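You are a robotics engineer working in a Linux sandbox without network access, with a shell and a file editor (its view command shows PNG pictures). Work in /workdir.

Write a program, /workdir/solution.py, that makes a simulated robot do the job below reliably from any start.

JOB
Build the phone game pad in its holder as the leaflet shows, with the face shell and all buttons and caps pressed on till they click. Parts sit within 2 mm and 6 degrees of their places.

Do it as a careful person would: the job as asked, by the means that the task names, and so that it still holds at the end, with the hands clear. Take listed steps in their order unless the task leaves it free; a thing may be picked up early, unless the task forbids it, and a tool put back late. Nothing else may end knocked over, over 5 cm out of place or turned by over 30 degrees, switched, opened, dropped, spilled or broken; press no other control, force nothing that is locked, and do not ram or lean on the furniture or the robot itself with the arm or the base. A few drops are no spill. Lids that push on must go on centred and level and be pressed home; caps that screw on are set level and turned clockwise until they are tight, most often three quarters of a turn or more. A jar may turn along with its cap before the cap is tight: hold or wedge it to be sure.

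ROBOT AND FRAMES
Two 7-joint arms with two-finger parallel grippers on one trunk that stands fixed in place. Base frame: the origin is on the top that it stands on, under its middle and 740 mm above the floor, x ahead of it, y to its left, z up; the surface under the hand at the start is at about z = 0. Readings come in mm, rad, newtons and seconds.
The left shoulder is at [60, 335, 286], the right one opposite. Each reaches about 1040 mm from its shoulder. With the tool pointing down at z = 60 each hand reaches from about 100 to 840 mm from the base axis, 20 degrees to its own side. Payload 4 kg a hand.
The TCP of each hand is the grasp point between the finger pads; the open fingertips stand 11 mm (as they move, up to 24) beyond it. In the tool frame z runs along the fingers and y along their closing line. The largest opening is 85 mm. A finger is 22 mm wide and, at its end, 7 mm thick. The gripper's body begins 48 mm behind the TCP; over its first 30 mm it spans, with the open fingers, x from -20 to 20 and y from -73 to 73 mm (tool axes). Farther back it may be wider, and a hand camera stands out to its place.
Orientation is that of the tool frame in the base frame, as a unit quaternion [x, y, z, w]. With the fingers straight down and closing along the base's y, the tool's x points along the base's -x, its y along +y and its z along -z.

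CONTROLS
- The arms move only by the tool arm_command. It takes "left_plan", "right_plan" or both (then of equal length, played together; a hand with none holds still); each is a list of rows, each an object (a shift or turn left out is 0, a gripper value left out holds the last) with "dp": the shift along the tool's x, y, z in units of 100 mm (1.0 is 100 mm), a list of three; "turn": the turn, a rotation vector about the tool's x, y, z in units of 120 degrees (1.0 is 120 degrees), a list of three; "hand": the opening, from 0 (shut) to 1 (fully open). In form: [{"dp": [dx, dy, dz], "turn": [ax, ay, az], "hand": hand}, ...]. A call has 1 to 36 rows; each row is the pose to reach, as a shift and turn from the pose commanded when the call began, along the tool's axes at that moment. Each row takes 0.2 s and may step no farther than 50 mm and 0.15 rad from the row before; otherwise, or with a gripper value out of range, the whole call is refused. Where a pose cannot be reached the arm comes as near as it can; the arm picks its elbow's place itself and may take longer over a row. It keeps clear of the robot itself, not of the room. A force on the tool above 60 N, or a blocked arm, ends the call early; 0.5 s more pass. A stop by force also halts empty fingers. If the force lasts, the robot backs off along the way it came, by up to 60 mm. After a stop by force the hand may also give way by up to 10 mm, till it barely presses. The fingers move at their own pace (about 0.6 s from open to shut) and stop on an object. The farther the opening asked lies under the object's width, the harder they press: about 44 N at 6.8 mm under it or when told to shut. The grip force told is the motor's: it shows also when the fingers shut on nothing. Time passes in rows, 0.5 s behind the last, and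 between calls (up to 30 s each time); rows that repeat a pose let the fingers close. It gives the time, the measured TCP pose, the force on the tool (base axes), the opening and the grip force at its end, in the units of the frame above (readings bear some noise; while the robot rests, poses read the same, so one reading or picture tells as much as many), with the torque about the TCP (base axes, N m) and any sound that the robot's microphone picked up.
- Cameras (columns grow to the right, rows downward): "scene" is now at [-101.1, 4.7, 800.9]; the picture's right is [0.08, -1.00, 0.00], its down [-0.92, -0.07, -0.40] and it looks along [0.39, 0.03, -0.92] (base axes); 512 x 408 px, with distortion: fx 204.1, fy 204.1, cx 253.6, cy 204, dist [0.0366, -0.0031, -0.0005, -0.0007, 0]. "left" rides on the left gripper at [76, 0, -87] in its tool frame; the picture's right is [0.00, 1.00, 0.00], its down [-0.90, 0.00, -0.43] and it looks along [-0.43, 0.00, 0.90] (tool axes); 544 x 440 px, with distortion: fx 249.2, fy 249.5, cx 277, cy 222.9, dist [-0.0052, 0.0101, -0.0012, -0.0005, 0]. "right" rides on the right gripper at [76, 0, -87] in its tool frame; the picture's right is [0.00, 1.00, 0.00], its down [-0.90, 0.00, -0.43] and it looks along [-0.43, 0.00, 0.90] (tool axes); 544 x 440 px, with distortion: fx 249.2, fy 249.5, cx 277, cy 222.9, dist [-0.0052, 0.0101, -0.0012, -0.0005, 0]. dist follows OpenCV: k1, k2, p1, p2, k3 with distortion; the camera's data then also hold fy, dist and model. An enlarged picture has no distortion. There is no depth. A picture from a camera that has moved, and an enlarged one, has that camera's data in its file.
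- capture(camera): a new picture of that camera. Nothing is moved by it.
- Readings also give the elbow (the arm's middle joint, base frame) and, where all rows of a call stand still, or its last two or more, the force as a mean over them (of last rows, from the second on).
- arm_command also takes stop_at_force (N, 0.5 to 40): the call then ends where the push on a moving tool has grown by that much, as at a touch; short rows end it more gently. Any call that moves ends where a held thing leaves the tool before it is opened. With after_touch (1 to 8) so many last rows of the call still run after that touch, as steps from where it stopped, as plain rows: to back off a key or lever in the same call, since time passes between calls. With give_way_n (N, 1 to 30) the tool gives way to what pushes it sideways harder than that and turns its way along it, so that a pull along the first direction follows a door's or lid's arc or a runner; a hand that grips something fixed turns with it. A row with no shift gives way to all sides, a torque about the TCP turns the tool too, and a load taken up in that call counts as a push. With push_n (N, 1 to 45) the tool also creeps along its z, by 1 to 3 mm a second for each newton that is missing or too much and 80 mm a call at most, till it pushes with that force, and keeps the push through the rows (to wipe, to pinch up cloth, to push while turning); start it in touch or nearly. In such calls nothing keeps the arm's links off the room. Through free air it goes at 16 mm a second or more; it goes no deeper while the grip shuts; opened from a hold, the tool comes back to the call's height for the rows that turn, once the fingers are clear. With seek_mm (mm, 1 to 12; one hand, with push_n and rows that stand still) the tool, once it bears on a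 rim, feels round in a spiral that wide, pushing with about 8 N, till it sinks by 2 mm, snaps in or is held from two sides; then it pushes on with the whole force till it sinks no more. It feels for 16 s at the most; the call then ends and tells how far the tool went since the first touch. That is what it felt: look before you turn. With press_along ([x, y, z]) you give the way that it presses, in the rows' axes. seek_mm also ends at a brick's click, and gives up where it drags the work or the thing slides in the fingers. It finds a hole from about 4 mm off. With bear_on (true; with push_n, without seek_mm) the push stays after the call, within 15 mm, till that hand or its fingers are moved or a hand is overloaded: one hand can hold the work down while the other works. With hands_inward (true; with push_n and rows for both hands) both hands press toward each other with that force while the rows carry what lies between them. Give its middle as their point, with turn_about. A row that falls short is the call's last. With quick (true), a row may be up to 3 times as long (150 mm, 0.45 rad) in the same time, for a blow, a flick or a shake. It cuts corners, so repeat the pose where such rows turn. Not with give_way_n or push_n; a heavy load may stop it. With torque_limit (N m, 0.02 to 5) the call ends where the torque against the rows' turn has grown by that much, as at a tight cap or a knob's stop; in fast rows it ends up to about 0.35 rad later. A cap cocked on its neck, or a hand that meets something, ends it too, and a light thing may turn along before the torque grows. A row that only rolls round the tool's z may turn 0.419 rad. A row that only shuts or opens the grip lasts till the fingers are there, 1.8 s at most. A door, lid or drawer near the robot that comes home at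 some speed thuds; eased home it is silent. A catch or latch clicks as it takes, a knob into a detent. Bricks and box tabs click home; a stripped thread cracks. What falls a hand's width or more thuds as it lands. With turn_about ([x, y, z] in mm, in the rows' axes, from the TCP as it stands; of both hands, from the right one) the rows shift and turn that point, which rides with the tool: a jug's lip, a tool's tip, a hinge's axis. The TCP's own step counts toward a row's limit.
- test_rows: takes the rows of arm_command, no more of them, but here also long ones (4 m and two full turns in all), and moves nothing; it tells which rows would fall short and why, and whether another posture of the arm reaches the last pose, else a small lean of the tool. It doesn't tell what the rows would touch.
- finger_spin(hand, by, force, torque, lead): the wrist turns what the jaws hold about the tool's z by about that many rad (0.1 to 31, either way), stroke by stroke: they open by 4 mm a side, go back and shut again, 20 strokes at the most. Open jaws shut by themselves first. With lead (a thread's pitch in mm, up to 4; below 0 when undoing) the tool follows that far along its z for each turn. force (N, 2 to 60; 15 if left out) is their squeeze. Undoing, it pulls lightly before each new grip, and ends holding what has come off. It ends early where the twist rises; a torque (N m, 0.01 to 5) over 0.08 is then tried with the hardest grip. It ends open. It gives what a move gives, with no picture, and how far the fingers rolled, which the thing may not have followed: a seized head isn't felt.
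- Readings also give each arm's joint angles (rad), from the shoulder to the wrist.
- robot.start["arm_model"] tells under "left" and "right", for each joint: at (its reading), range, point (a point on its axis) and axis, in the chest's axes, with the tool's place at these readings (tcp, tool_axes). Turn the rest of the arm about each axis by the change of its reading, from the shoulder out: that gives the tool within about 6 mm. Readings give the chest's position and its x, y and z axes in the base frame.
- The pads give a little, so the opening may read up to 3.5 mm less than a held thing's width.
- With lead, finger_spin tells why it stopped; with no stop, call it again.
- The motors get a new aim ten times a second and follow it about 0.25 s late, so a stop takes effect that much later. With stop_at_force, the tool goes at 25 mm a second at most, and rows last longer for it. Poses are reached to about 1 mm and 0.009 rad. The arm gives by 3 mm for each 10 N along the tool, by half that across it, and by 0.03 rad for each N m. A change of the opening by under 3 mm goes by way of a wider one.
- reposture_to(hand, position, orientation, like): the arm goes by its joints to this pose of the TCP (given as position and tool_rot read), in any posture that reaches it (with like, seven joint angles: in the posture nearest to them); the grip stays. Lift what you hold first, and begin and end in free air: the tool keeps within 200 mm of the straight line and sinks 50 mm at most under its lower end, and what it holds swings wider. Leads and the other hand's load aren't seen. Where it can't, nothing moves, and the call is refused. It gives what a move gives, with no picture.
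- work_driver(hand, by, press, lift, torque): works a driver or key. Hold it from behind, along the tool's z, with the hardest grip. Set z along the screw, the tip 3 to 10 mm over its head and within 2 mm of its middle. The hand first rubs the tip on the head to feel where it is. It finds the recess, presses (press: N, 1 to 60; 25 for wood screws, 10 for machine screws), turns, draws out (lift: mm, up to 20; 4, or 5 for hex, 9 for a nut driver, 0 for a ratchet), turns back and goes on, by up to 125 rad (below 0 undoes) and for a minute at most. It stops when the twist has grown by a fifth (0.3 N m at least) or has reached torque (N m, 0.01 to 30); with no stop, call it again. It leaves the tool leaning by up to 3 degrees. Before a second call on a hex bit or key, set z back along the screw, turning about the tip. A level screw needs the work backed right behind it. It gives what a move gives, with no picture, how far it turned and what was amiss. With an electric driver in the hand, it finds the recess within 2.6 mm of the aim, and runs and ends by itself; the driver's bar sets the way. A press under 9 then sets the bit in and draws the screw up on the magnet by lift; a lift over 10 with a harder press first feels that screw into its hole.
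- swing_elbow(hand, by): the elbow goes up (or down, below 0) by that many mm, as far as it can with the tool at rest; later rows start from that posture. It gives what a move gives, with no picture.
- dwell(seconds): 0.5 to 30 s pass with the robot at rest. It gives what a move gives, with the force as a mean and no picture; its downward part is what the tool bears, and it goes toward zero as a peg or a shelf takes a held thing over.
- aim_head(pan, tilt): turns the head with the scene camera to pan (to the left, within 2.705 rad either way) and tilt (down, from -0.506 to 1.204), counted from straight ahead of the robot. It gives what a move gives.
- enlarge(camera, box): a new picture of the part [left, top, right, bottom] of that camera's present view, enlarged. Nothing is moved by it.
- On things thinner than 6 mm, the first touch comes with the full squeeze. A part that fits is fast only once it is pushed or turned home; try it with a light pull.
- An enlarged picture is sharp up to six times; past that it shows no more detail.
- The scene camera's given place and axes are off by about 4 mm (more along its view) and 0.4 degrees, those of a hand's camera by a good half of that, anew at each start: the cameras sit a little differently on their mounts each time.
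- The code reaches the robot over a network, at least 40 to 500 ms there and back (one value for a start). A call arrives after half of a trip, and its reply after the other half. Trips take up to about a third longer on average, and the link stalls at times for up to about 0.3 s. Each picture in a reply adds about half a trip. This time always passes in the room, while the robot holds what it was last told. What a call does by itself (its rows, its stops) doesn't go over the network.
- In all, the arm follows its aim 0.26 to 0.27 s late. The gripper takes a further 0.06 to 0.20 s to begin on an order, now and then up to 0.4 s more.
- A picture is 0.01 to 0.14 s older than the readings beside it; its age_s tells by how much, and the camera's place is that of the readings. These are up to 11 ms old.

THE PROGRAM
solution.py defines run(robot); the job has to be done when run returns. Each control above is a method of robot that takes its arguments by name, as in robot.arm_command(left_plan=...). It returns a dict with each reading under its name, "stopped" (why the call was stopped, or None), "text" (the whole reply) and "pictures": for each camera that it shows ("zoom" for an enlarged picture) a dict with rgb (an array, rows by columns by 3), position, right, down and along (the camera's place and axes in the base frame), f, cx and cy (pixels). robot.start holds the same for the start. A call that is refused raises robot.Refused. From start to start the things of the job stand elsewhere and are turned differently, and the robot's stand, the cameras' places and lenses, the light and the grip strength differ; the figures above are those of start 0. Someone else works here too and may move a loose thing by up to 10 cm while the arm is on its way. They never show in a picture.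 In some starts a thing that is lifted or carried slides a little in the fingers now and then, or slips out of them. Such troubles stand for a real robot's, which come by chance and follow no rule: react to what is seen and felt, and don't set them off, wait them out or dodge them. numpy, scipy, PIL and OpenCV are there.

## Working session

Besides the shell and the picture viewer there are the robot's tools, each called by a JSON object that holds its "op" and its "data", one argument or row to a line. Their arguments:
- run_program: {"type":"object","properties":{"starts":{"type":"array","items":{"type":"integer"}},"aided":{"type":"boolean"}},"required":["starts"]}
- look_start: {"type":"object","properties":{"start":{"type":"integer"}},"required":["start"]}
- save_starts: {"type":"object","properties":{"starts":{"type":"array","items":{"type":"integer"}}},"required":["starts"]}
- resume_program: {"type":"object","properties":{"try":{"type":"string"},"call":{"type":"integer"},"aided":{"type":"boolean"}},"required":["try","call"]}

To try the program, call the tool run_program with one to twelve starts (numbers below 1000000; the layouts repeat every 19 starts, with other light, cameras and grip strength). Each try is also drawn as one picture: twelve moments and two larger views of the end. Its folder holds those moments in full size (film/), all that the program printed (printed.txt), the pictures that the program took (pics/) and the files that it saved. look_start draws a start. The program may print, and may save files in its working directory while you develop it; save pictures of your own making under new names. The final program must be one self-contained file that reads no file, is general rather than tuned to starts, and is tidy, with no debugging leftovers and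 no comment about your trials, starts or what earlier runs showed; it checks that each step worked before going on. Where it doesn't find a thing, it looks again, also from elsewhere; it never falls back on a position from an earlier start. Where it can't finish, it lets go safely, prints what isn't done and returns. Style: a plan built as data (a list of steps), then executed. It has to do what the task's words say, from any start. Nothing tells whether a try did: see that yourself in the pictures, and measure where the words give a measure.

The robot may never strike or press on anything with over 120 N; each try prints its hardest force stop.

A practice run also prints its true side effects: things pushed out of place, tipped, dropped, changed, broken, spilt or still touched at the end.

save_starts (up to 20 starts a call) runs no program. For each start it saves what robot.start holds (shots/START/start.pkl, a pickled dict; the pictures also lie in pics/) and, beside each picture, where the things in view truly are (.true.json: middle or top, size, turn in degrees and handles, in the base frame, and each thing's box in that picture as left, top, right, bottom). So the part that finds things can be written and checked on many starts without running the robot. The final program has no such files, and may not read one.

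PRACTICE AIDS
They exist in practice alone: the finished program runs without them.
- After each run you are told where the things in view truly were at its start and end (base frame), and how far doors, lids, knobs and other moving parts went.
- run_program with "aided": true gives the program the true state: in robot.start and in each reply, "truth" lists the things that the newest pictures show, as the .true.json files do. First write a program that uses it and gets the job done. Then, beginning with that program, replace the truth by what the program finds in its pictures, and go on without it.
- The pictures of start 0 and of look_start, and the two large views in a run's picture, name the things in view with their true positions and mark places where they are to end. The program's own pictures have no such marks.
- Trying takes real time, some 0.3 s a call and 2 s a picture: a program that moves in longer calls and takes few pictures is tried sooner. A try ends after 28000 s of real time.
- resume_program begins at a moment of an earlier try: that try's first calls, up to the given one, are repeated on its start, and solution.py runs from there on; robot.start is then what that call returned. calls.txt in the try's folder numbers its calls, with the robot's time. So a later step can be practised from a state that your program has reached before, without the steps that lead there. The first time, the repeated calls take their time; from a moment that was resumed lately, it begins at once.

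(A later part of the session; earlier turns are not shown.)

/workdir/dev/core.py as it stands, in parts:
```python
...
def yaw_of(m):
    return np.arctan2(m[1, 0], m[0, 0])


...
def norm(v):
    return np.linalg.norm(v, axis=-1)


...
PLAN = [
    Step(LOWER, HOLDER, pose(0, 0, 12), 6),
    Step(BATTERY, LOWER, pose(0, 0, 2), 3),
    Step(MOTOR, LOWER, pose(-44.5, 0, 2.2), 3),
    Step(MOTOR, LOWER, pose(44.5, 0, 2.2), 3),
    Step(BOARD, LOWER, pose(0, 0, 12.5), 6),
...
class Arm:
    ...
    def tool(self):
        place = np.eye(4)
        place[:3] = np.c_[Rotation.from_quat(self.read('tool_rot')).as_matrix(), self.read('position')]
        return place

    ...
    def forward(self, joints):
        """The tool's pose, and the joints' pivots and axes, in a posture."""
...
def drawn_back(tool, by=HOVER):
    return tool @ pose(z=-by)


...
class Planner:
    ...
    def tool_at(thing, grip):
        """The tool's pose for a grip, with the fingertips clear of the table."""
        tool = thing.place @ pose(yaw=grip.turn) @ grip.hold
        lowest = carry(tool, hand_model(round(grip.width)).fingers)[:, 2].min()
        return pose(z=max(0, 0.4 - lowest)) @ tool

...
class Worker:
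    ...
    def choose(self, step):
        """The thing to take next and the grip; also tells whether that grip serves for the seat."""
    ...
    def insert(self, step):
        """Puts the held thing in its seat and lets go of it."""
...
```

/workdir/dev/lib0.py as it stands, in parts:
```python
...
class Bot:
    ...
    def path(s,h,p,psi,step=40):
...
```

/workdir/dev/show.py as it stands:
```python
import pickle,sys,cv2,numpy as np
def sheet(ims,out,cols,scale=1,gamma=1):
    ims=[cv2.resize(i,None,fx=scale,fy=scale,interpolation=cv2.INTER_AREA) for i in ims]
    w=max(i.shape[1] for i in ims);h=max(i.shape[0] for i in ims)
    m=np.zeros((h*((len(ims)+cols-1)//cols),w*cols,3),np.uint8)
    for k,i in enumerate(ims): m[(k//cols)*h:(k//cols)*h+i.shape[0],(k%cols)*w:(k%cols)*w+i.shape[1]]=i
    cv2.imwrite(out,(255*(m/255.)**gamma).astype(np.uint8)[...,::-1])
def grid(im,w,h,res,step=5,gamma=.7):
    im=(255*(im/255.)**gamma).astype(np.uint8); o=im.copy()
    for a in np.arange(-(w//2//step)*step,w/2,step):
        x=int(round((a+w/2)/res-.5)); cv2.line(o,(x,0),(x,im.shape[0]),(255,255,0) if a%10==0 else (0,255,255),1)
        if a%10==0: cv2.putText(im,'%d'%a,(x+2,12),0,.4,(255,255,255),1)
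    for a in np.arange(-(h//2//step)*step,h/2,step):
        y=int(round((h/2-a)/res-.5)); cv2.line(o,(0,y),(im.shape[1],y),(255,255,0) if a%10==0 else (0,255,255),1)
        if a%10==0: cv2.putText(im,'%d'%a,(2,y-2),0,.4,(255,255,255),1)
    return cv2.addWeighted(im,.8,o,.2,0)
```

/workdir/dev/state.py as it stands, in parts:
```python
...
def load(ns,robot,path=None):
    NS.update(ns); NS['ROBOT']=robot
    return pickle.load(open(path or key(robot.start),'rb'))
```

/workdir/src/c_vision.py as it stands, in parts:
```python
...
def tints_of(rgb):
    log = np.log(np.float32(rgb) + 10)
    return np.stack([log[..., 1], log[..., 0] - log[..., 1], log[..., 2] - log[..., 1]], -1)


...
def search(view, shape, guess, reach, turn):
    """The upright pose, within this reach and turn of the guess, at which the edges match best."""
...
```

```bash
cd /workdir && grep -v "^  recognise" runs/015_start25/printed.txt | awk '/--- 10/,/--- 11/' | cut -c1-170; grep -v "^  recognise" runs/015_start21/printed.txt | awk '/--- 8/,/--- 10/' | cut -c1-170;  grep -v "^  recognise" runs/015_start21/printed.txt | awk '/--- 17/,/XX/' | cut -c1-170 | head -20; grep -v "^  recognise" runs/015_start24/printed.txt | awk '/--- 3/,/--- 4/' | cut -c1-170
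```

```text
--- 10 home button 569.5 call 318
  grip right direct [ 511.87 -290.51   94.8 ] 154.29 opening 18 hold [ 0.    0.   29.8  -0.   -0.   -3.14]
  inspect 55 home button [ 510.24 -291.11    0.  ] -18.07 moved 1.74 share 0.97
  at grip False [-0.05  0.03  0.1   0.    0.   -0.01] [ 0.2 -0.5  0. ]
  shut 8.00 26.7 [-0.34  0.13 -0.1  -0.02 -0.11 -0.01]
  in hand 56 [-0.95 -0.77  0.37] share 0.83 width 8.00
  in hand 57 [-1.7  -1.37  0.09] share 0.91 width 8.00
TROUBLE the home button has slid in the fingers
  set down [431.5 -60.5   0. ]
  grip right direct [431.04 -60.02  94.8 ] 89.92 opening 18 hold [ 0.    0.   29.8  -0.   -0.   -3.14]
  inspect 58 home button [429.87 -61.15   0.  ] -90.61 moved 1.63 share 0.99
  at grip False [-0.34  0.43  0.6  -0.   -0.16  0.03] [-0.5  0.1  0.5]
  shut 8.00 26.4 [-0.34  0.43  0.6  -0.   -0.16  0.03]
  in hand 59 [-0.65 -1.38 -0.07] share 0.88 width 8.00
  in hand 60 [-0.69 -1.37 -0.04] share 0.93 width 8.00
  over seat [ -0.14   0.1  -11.1   -0.16  -0.16   0.08]
  in seat False [ 0.76  0.8  -6.1  -0.16 -0.16  0.08] [-0.8 -0.2  5.4] deep 0.60
  press 8 [ 0.32  0.9  -5.3 ] [ 0.  -0.4  2. ]
  press 16 [ 0.52  3.2  -4.2 ] [ 0.8 -0.4  2.1]
NO CLICK
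  placed 61 [-0.93 -0.08 -5.32] 0.72
--- 11 shoulder bar 657.1 call 371
--- 8 stick module 407.0 call 269
  grip left direct [263.25 517.89  92.3 ] 7.50 opening 26 hold [-3.   0.  27.3  0.   0.   0. ]
TROUBLE reposture_to was refused: it found no way there; nothing moved
  grip left direct [263.25 517.97  92.3 ] 7.50 opening 26 hold [-3.   0.  27.3  0.   0.   0. ]
  inspect 47 stick module [264.75 519.42   0.  ] 5.25 moved 1.81 share 0.98
  at grip False [ 0.4  -0.62 -0.1   0.11  0.01  0.09] [0.2 0.7 0.3]
  shut 16.00 20.6 [ 0.41 -0.72 -0.1  -0.02  0.46  0.09]
  in hand 48 [ 0.25  0.08 -0.06] share 0.98 width 16.00
  in hand 49 [ 0.24  0.11 -0.51] share 0.99 width 16.00
  over seat [ 0.33 -0.02 -7.1  -0.    0.16  0.07]
  in seat True [-0.37 -0.42 -1.5  -0.    0.16  0.07] [0.3 0.  0.5] deep -0.10
  >> {'the left tool went since the first touch': [1.2, 1.5, 0.2]}
  >> stopped stopped in row 2 (left hand): it sank and bears again, or is held from two sides; the commanded pose is now the measured one
  sought [-1.47 -1.72 -0.2  -0.16  0.48  0.39] [ 0.3 -1.5  1.3]
  placed 50 [-1.2   1.25  0.82] 0.99
--- 9 face shell 457.7 call 314
  grip left relay [135.02  76.75  85.19] -92.37 opening 70 hold [-40.     0.    20.19   0.     0.     0.  ]
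  inspect 51 face shell [133.31  35.64   0.  ] -91.96 moved 1.14 share 1.00
  at grip False [-0.47  0.4  -0.01 -0.01 -0.32 -0.02] [-0.4 -0.7  0.7]
  shut 60.10 18.7 [ 0.55  0.76  0.09 -0.08 -0.24 -0.02]
  in hand 52 [ 0.35 -0.03 -0.13] share 0.91 width 60.10
  set down [ 207.5 -108.5    0. ]
  grip right direct [ 207.96 -109.09   88.69] 88.06 opening 70 hold [ 0.    0.   23.69 -0.   -0.   -3.14]
  inspect 53 face shell [ 208.01 -109.4     0.  ] -91.81 moved 0.32 share 0.97
  at grip True [-1.49  0.24 -2.21  0.07 -0.4   0.13] [-0.3  0.4  0.7]
TROUBLE something is in the way of the fingers
  grip right direct [128.96 -77.41  88.69] -82.89 opening 70 hold [ 0.    0.   23.69  0.    0.    0.  ]
  inspect 54 face shell [128.86 -79.9    0.  ] -82.38 moved 2.50 share 0.98
  at grip False [-0.58 -0.22  0.19 -0.16 -0.01 -0.08] [-0.2  0.   0. ]
  shut 59.90 18.5 [-0.59 -0.12  0.29 -0.16 -0.01 -0.08]
  in hand 55 [-0.31  0.12 -0.03] share 0.90 width 59.90
  in hand 56 [-0.31  0.16 -0.08] share 0.86 width 59.90
  over seat [ -0.17   0.25 -15.2   -0.     0.16   0.31]
  >> {'heard': 'snap'}
  in seat False [-0.06 -0.05 -0.1  -0.    0.16 -0.17] [ 0.8 -3.5  8.8] deep 0.29
  press 15 [-0.56  0.94  0.2 ] [-1.2 -0.4  1.4]
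  placed 57 [-0.39  0.16  0.32] 0.92
--- 10 home button 561.1 call 389
--- 17 direction cross 851.9 call 610
  grip left direct [205.58  99.33  98.6 ] -19.29 opening 35 hold [ 0.    0.   33.6   0.    0.    1.57]
  inspect 88 direction cross [204.21  98.37   0.  ] -20.20 moved 1.68 share 1.00
  at grip False [-0.2   0.05 -0.4   0.    0.   -0.16] [-0.1 -0.3  0.2]
  shut 24.90 19.3 [-0.24 -0.05 -0.3   0.11 -0.02 -0.16]
  in hand 89 [ 0.25 -0.03  0.13] share 1.00 width 24.90
  >> stopped stopped in row 3 (left hand): the held thing left the tool; the commanded pose is now the measured one
TROUBLE the part slipped out of the fingers
  SLIP at [204.6  98.2  99.3] 870.40
  explore [139.5 523.5   5. ] ['direction cross']
  explore [ 113.5 -412.5    5. ] ['direction cross']
  explore [269.5 677.5   5. ] ['direction cross']
  explore [ 87.5 405.5   5. ] ['direction cross']
  explore [83.5 -0.5  5. ] ['direction cross']
  explore [  51.5 -400.5    5. ] ['direction cross']
  explore [671.5 369.5   5. ] ['direction cross']
  explore [117.5 359.5   5. ] ['direction cross']
  explore [  31.5 -272.5    5. ] ['direction cross']
  explore [ 23.5 279.5   5. ] ['direction cross']
  explore [ 125.5 -350.5    5. ] ['direction cross']
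--- 3 rumble motor 356.1 call 165
  grip left direct [420.02 550.06  92.  ] 90.00 opening 22 hold [ 0.    0.   27.    0.    0.    1.57]
  inspect 32 rumble motor [420.18 546.71   0.  ] -0.56 moved 3.35 share 0.89
  at grip False [0.89 0.61 1.   0.   0.   0.17] [ 0.4 -0.9  0.2]
  shut 12.10 36.5 [0.79 0.41 1.   0.   0.   0.17]
  in hand 33 [ 0.07  0.08 -0.45] share 0.70 width 12.10
  in hand 34 [0.13 0.13 1.26] share 0.85 width 12.10
  over seat [ 0.39  0.05 -6.7   0.    0.    0.08]
  in seat True [-0.21 -1.15 -1.5   0.    0.    0.08] [0.7 1.  0.4] deep 1.00
  >> {'the left tool went since the first touch': [1.8, -0.4, 0.3]}
  >> stopped stopped in row 2 (left hand): it sank and bears again, or is held from two sides; the commanded pose is now the measured one
  sought [ 1.79 -0.56 -1.7   0.34 -0.91 -0.38] [-0.5  0.5  1.3]
TROUBLE the rumble motor does not go in
  set down [447.5  51.5   0. ]
  grip left direct [447.51  52.05  92.  ] -0.00 opening 22 hold [ 0.    0.   27.    0.    0.    1.57]
  inspect 35 rumble motor [447.05  51.29   0.  ] -90.26 moved 0.88 share 0.90
  at grip False [-0.65 -0.2   0.5   0.11  0.23 -0.03] [ 0.1 -0.7  0.3]
  shut 12.20 36.2 [-0.75 -0.    0.6   0.11  0.23 -0.14]
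  in hand 36 [ 0.18  0.24 -0.14] share 0.70 width 12.20
  in hand 37 [0.03 0.22 0.11] share 0.85 width 12.20
  over seat [-0.66  0.36 -7.   -0.   -0.23  0.19]
  in seat True [-0.16  0.46 -2.1  -0.   -0.23  0.19] [-0.6 -0.2 -0.6] deep 0.60
  >> {'the left tool went since the first touch': [-0.7, 2.7, -0.6]}
  >> stopped stopped in row 2 (left hand): it sank and bears again, or is held from two sides; the commanded pose is now the measured one
  sought [-0.37 -2.04 -1.1  -1.25  0.46 -0.15] [-0.1 -0.4  1.6]
  placed 38 [0.07 0.03 0.27] 0.72
--- 4 circuit board 457.7 call 220
```

```bash
cd /workdir && grep -n -i "refus" runs/015_start21/calls.txt | cut -c1-420 | head -4; n=$(grep -n -i "refus" runs/015_start21/calls.txt | head -1 | cut -d: -f1); sed -n "$((n-5)),$((n+2))p" runs/015_start21/calls.txt | cut -c1-330; head -3 runs/015_start21/calls.txt | cut -c1-300; sed -n 268,275p runs/015_start21/calls.txt | cut -c1-300
```

```text
1 8.2 s reposture_to
2 15.7 s reposture_to
3 16.8 s aim_head
268 407.0 s arm_command
269 407.1 s enlarge
270 408.4 s arm_command
271 414.7 s reposture_to
272 415.7 s aim_head
273 415.8 s capture
274 415.9 s enlarge
275 416.0 s enlargesed: invalid option -- '5'
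Usage: sed [OPTION]... {script-only-if-no-other-script} [input-file]...

  -n, --quiet, --silent
                 suppress automatic printing of pattern space
      --debug
                 annotate program execution
  -e script, --expression=script
                 add the script to the commands to be executed
  -f script-file, --file=script-file
                 add the contents of script-file to the commands to be executed
  --follow-symlinks
                 follow symlinks when processing in place
  -i[SUFFIX], --in-place[=SUFFIX]
                 edit files in place (makes backup if SUFFIX supplied)
  -l N, --line-length=N
                 specify the desired line-wrap length for the 'l' command
  --posix
                 disable all GNU extensions.
  -E, -r, --regexp-extended
                 use extended regular expressions in the script
                 (for portability use POSIX -E).
  -s, --separate
                 consider files as separate rather than as a single,
                 continuous long stream.
      --sandbox
                 operate in sandbox mode (disable e/r/w commands).
  -u, --unbuffered
                 load minimal amounts of data from the input files and flush
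                 the output buffers more often
  -z, --null-data
                 separate lines by NUL characters
      --help     display this help and exit
      --version  output version information and exit

If no -e, --expression, -f, or --file option is given, then the first
non-option argument is taken as the sed script to interpret.  All
remaining arguments are names of input files; if no input files are
specified, then the standard input is read.

GNU sed home page: <https://www.gnu.org/software/sed/>.
General help using GNU software: <https://www.gnu.org/gethelp/>.
```

```bash
cd /workdir && cat > dev/t_ref.py <<'EOF'
import sys; sys.path.insert(0,'/workdir/dev')
import core, state
from core import *
class R: pass
w,k=state.load(vars(core),R(),'/workdir/runs/015_start21/state8.pkl')
arm=w.rig.arms[0]
print(arm.joints,arm.tool[:3,3],np.degrees(yaw_of(arm.tool)))
thing,grip,d=w.choose(PLAN[k])
hover=drawn_back(w.planner.tool_at(thing,grip))
route=w.planner.route(arm,hover)
print(route, w.rig.arms[1].joints, arm.limits)
a,b=arm.joints,route[-1]
for s in np.linspace(0,1,9):
    p=arm.forward(a+s*(b-a))[0][:3,3]; print(p, norm(p-(arm.tool[:3,3]+s*(hover[:3,3]-arm.tool[:3,3]))).round())
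EOF
python3 dev/t_ref.py 2>&1 | tail -22; grep -B1 "reposture_to was" runs/015_start21/printed.txt | cut -c1-150 | head -20
```

```text
[-1.04 -0.04  0.01  1.82  0.    1.36  0.  ] [205.2 581.6 329.6] 60.001512857334895
[array([-0.75,  0.33, -0.  ,  2.35,  0.  ,  0.46,  0.62])] [ 1.1   0.75 -0.04  1.48  0.03  0.92  0.43] [[-3.05  3.05]
 [-2.2   2.2 ]
 [-3.05  3.05]
 [ 0.03  2.53]
 [-3.05  3.05]
 [-2.04  2.04]
 [-3.05  3.05]]
[205.63 581.4  330.23] 1.0
[220.38 584.38 296.55] 14.0
[233.42 583.52 263.23] 24.0
[244.44 579.11 230.68] 29.0
[253.2  571.53 199.28] 31.0
[259.54 561.17 169.43] 29.0
[263.34 548.48 141.44] 23.0
[264.56 533.9  115.64] 13.0
[263.24 517.89  92.3 ] 0.0
  grip left direct [263.25 517.89  92.3 ] 7.50 opening 26 hold [-3.   0.  27.3  0.   0.   0. ]
TROUBLE reposture_to was refused: it found no way there; nothing moved
--
  explore [  13.5 -374.5    5. ] ['direction cross']
TROUBLE reposture_to was refused: it found no way there; nothing moved
--
  explore [  13.5 -374.5    5. ] ['direction cross']
TROUBLE reposture_to was refused: it found no way there; nothing moved
--
  explore [  13.5 -374.5    5. ] ['direction cross']
TROUBLE reposture_to was refused: it found no way there; nothing moved
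--
  explore [  13.5 -374.5    5. ] ['direction cross']
TROUBLE reposture_to was refused: it found no way there; nothing moved
--
  explore [  13.5 -374.5    5. ] ['direction cross']
TROUBLE reposture_to was refused: it found no way there; nothing moved
--
  explore [  13.5 -374.5    5. ] ['direction cross']
TROUBLE reposture_to was refused: it found no way there; nothing moved
```

```bash
cd /workdir && python3 dev/rec.py 014_start0 -r 2 3 6 7 10 11 && python3 -c "
from PIL import Image
i=Image.open('/workdir/tmp/rec.png'); print(i.size)"
```

```text
(1632, 884)
```

View /workdir/tmp/rec.png

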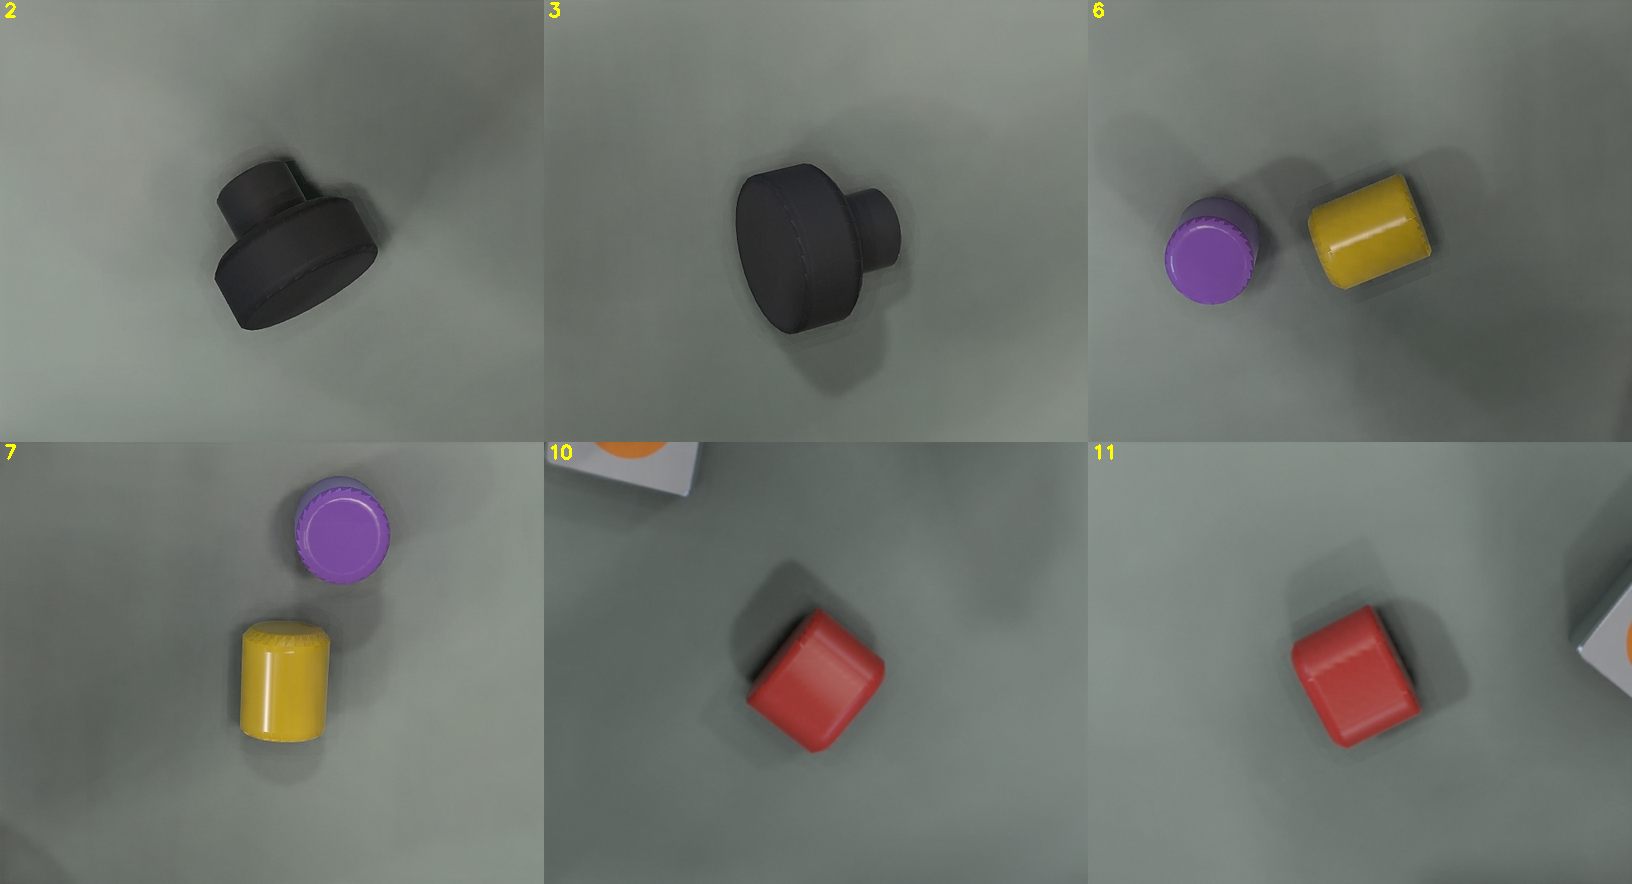

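```bash
cd /workdir && grep -E "inspect|in hand" runs/015_start22/printed.txt | grep -E "inspect" | awk '{printf "%s %s %s; ", $2,$3,$4}'; echo; python3 dev/rec.py 015_start22 -r 21 26 42 46 60 84 ; python3 - <<'EOF'
import sys; sys.path.insert(0,'/workdir/dev')
from rec import *
R=load('015_start22')
for k in (0,1,2,3,17,21,26,42,56,60,64,68,72,76,80,84):
    r=R[k]; t=tints_of(r[3]); print(k,r[0],np.median(t.reshape(-1,3),0), np.percentile(t[...,0],[1,99]))
EOF
```

```text
12 lower shell; 13 lower shell; 17 battery [187.42; 21 rumble motor; 22 rumble motor; 26 rumble motor; 30 circuit board; 34 contact rubber; 38 contact rubber; 42 stick module; 46 stick module; 48 stick module; 52 face shell; 56 home button; 60 shoulder bar; 64 shoulder bar; 68 purple button; 72 teal button; 76 pink button; 80 yellow button; 84 direction cross; 88 thumb cap; 92 thumb cap; 
0 right [ 4.65 -0.14 -0.02] [3.83 5.24]
1 right [ 4.49 -0.09  0.  ] [3.37 4.87]
2 right [ 4.52 -0.12 -0.01] [3.5  5.19]
3 right [ 4.6 -0.1  0. ] [3.3  5.23]
17 left [ 4.47 -0.12 -0.03] [3.3  4.91]
21 right [ 4.29 -0.14 -0.03] [2.71 4.62]
26 left [ 4.34 -0.12 -0.03] [3.   4.43]
42 right [ 4.37 -0.14 -0.04] [3.3  4.68]
56 left [ 4.52 -0.12 -0.03] [3.71 4.65]
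60 right [ 4.54 -0.12 -0.03] [3.74 4.65]
64 right [ 4.64 -0.13 -0.03] [3.81 4.8 ]
68 right [ 4.55 -0.14 -0.03] [3.76 4.74]
72 right [ 4.72 -0.15 -0.03] [4.32 4.98]
76 left [ 4.49 -0.12 -0.04] [3.97 4.66]
80 right [ 4.69 -0.14 -0.03] [4.29 4.94]
84 right [ 4.52 -0.15 -0.03] [3.33 4.68]
```

View /workdir/tmp/rec.png

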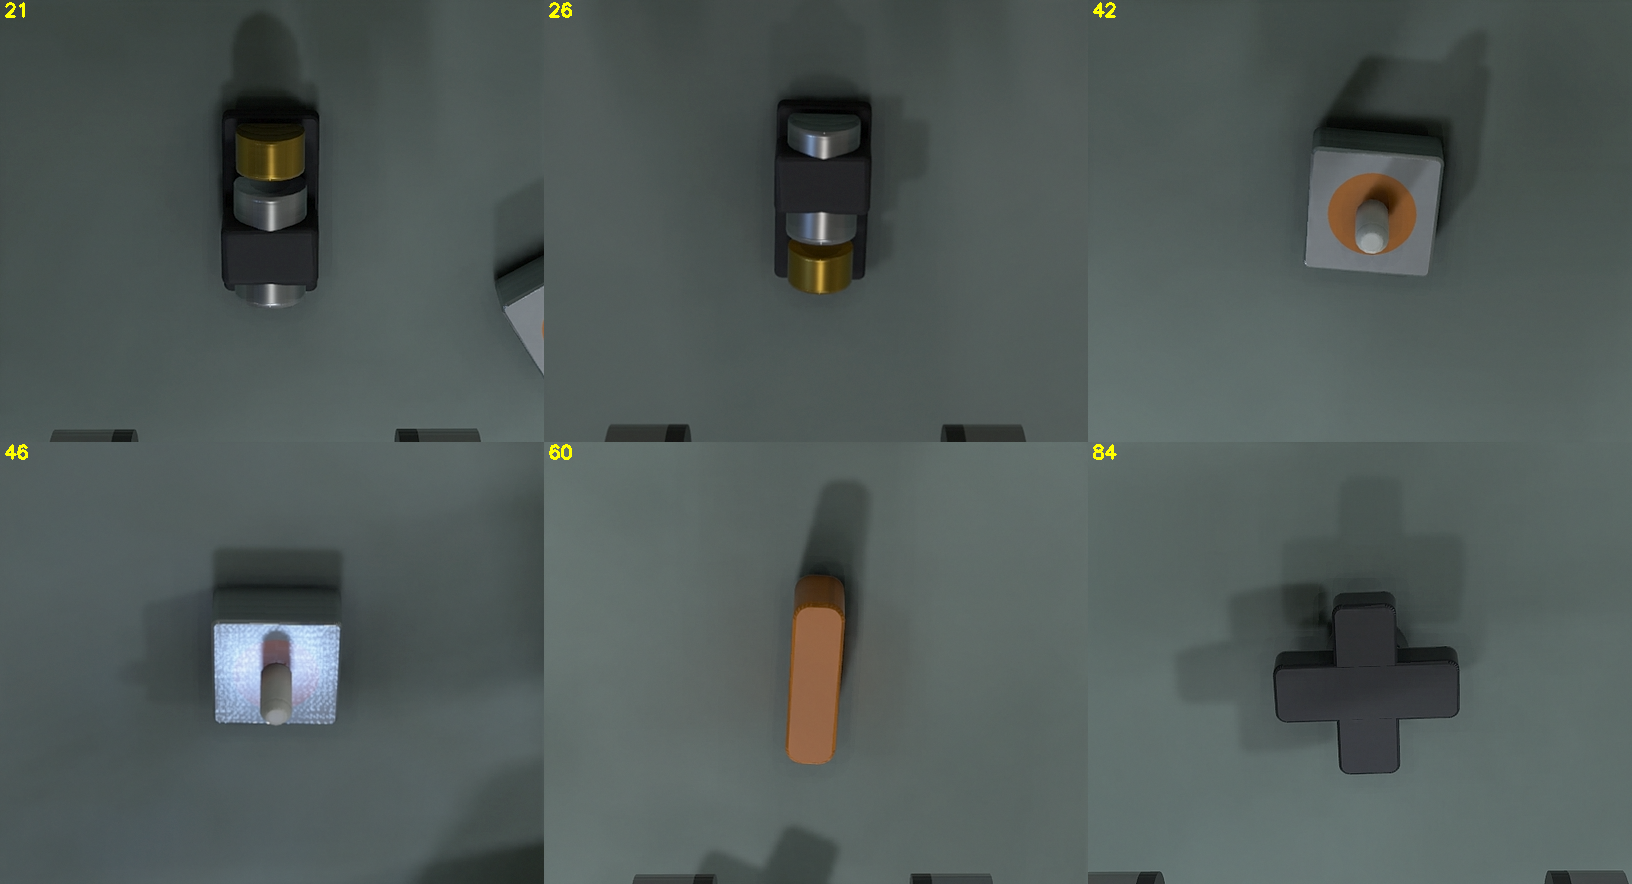

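```bash
cd /workdir && for r in runs/012_start* runs/015_start2[1-5]; do echo -n "$r: "; grep -E "^---|heard" $r/printed.txt | sed -E "s/^--- ([0-9]+).*/|\1/; s/.*'heard': '([^']*)'.*/\1/" | tr '\n' ' ' | sed -E 's/(\|[0-9]+ )+\|9/|9/'; echo; done | cut -c1-260; cat runs/012_start*/printed.txt runs/015_start2[1-5]/printed.txt | grep "^  placed" | awk '{print $NF}' | sort -n | head -12 | tr '\n' ' '; echo;  cat runs/012_start*/printed.txt runs/015_start2[1-5]/printed.txt | grep "^  press" | sed -E 's/.*\[ *([-0-9.]+) +([-0-9.]+) +([-0-9.]+) *\] \[.*/\3/' | sort -n | uniq -c | awk '{printf "%s:%s ", $2,$1}'; echo; cat runs/012_start*/printed.txt runs/015_start2[1-5]/printed.txt | grep "^  in hand" | sed -E 's/.*share ([0-9.]+).*/\1/' | sort -n | head -12 | tr '\n' ' '; echo;  cat runs/012_start*/printed.txt runs/015_start2[1-5]/printed.txt | grep "^  inspect" | awk '{print $NF}' | sort -n | head -12 | tr '\n' ' '
```

```text
runs/012_start0: |9 snap |10 snap |11 snap pop snap |12 snap |13 snap |14 snap |15 snap |16 snap |17 snap |18 snap |19 snap 
runs/012_start3: |0 
runs/015_start21: |9 snap |10 snap |11 snap |12 snap |13 snap |14 snap |15 snap |16 snap |17 
runs/015_start22: |9 snap |10 snap |11 snap |12 snap |13 snap |14 snap |15 snap |16 snap |17 snap |18 snap |19 snap 
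runs/015_start23: |9 snap |10 snap |11 snap |12 snap |13 snap |14 snap |15 snap |16 snap |17 snap |18 snap |19 snap 
runs/015_start24: |9 snap |10 snap |11 snap |12 snap |13 snap |14 snap |15 snap |16 snap |17 snap |18 snap |19 snap 
runs/015_start25: |9 snap |10 |11 snap |12 snap |13 snap |14 snap |15 snap |16 snap |17 snap |18 snap |19 snap 
0.62 0.63 0.67 0.69 0.70 0.72 0.72 0.72 0.72 0.73 0.73 0.74 
-5.3:1 -4.2:1 -2.6:1 -2.5:3 -2.4:2 -2.3:1 -2.1:1 -1.7:6 -1.6:5 -1.5:11 -1.4:5 -1.2:1 -1.1:2 -1.:5 -0.9:5 -0.8:1 -0.4:4 -0.3:7 -0.2:3 -0.1:3 0.:20 0.1:12 0.2:7 0.4:1 
0.64 0.66 0.67 0.67 0.70 0.70 0.70 0.71 0.71 0.71 0.72 0.73 
0.69 0.70 0.72 0.75 0.77 0.77 0.79 0.79 0.80 0.80 0.81 0.81 
```

```bash
cd /workdir && cat > dev/t_hand.py <<'EOF'
import sys,re,glob
import numpy as np
def vec(l): return np.array(re.search(r'\[(.*?)\]',l).group(1).split(),float)
for f in sorted(glob.glob('/workdir/runs/012_start*/printed.txt')+glob.glob('/workdir/runs/015_start2[1-5]/printed.txt')):
    prev=None;out=[]
    for l in open(f):
        if l.startswith('---'): name=l.split()[2]+l.split()[3][:3]
        if l.startswith('  shut'): prev=None
        if l.startswith('  in hand'):
            if prev is not None:
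                d=vec(l)-prev
                if abs(d[0])>0.45 or abs(d[1])>0.45 or abs(d[2])>2: out.append('%s %s'%(name,d.round(1)))
            prev=vec(l)
    print(f.split('/')[-2],'; '.join(out))
EOF
python3 dev/t_hand.py | cut -c1-400
```

```text
012_start0 lowershe [ 0.5  0.4  0.   0.  -0.   0.4]; battery161 [0.6 0.7 0.  0.  0.  0.3]; contactrub [-0.5 -0.1 -0.   0.   0.   0. ]; homebut [ 0.  -0.6 -0.   0.  -0.   1.9]; shoulderbar [ 0.3 -0.5 -0.  -0.   0.  -0. ]; purplebut [ 0.1 -0.6  0.   0.  -0.   0. ]
012_start3 
015_start21 rumblemot [-0.7  0.2 -2. ]; shoulderbar [ 0.  -0.3  2.1]
015_start22 
015_start23 contactrub [ 1.2 -0.   0. ]; thumbcap [-1.3  0.9  0. ]
015_start24 
015_start25 rumblemot [-1.4  0.4 -0.5]; homebut [-0.8 -0.6 -0.3]; shoulderbar [ 0.1 -0.7  3.5]; thumbcap [-1.9 -0.1  0. ]
```

```bash
cd /workdir && python3 dev/rec.py 015_start22 89 90 35 36 && grep -E "in hand (89|90|35|36) " runs/015_start22/printed.txt
```

```text
  in hand 35 [-0.45  0.3  -0.  ] share 0.94 width 33.20
  in hand 36 [-0.71  0.17  0.  ] share 0.90 width 33.20
  in hand 89 [-1.25  0.23  0.  ] share 0.99 width 17.70
  in hand 90 [-1.28  0.21  0.  ] share 1.00 width 17.70
```

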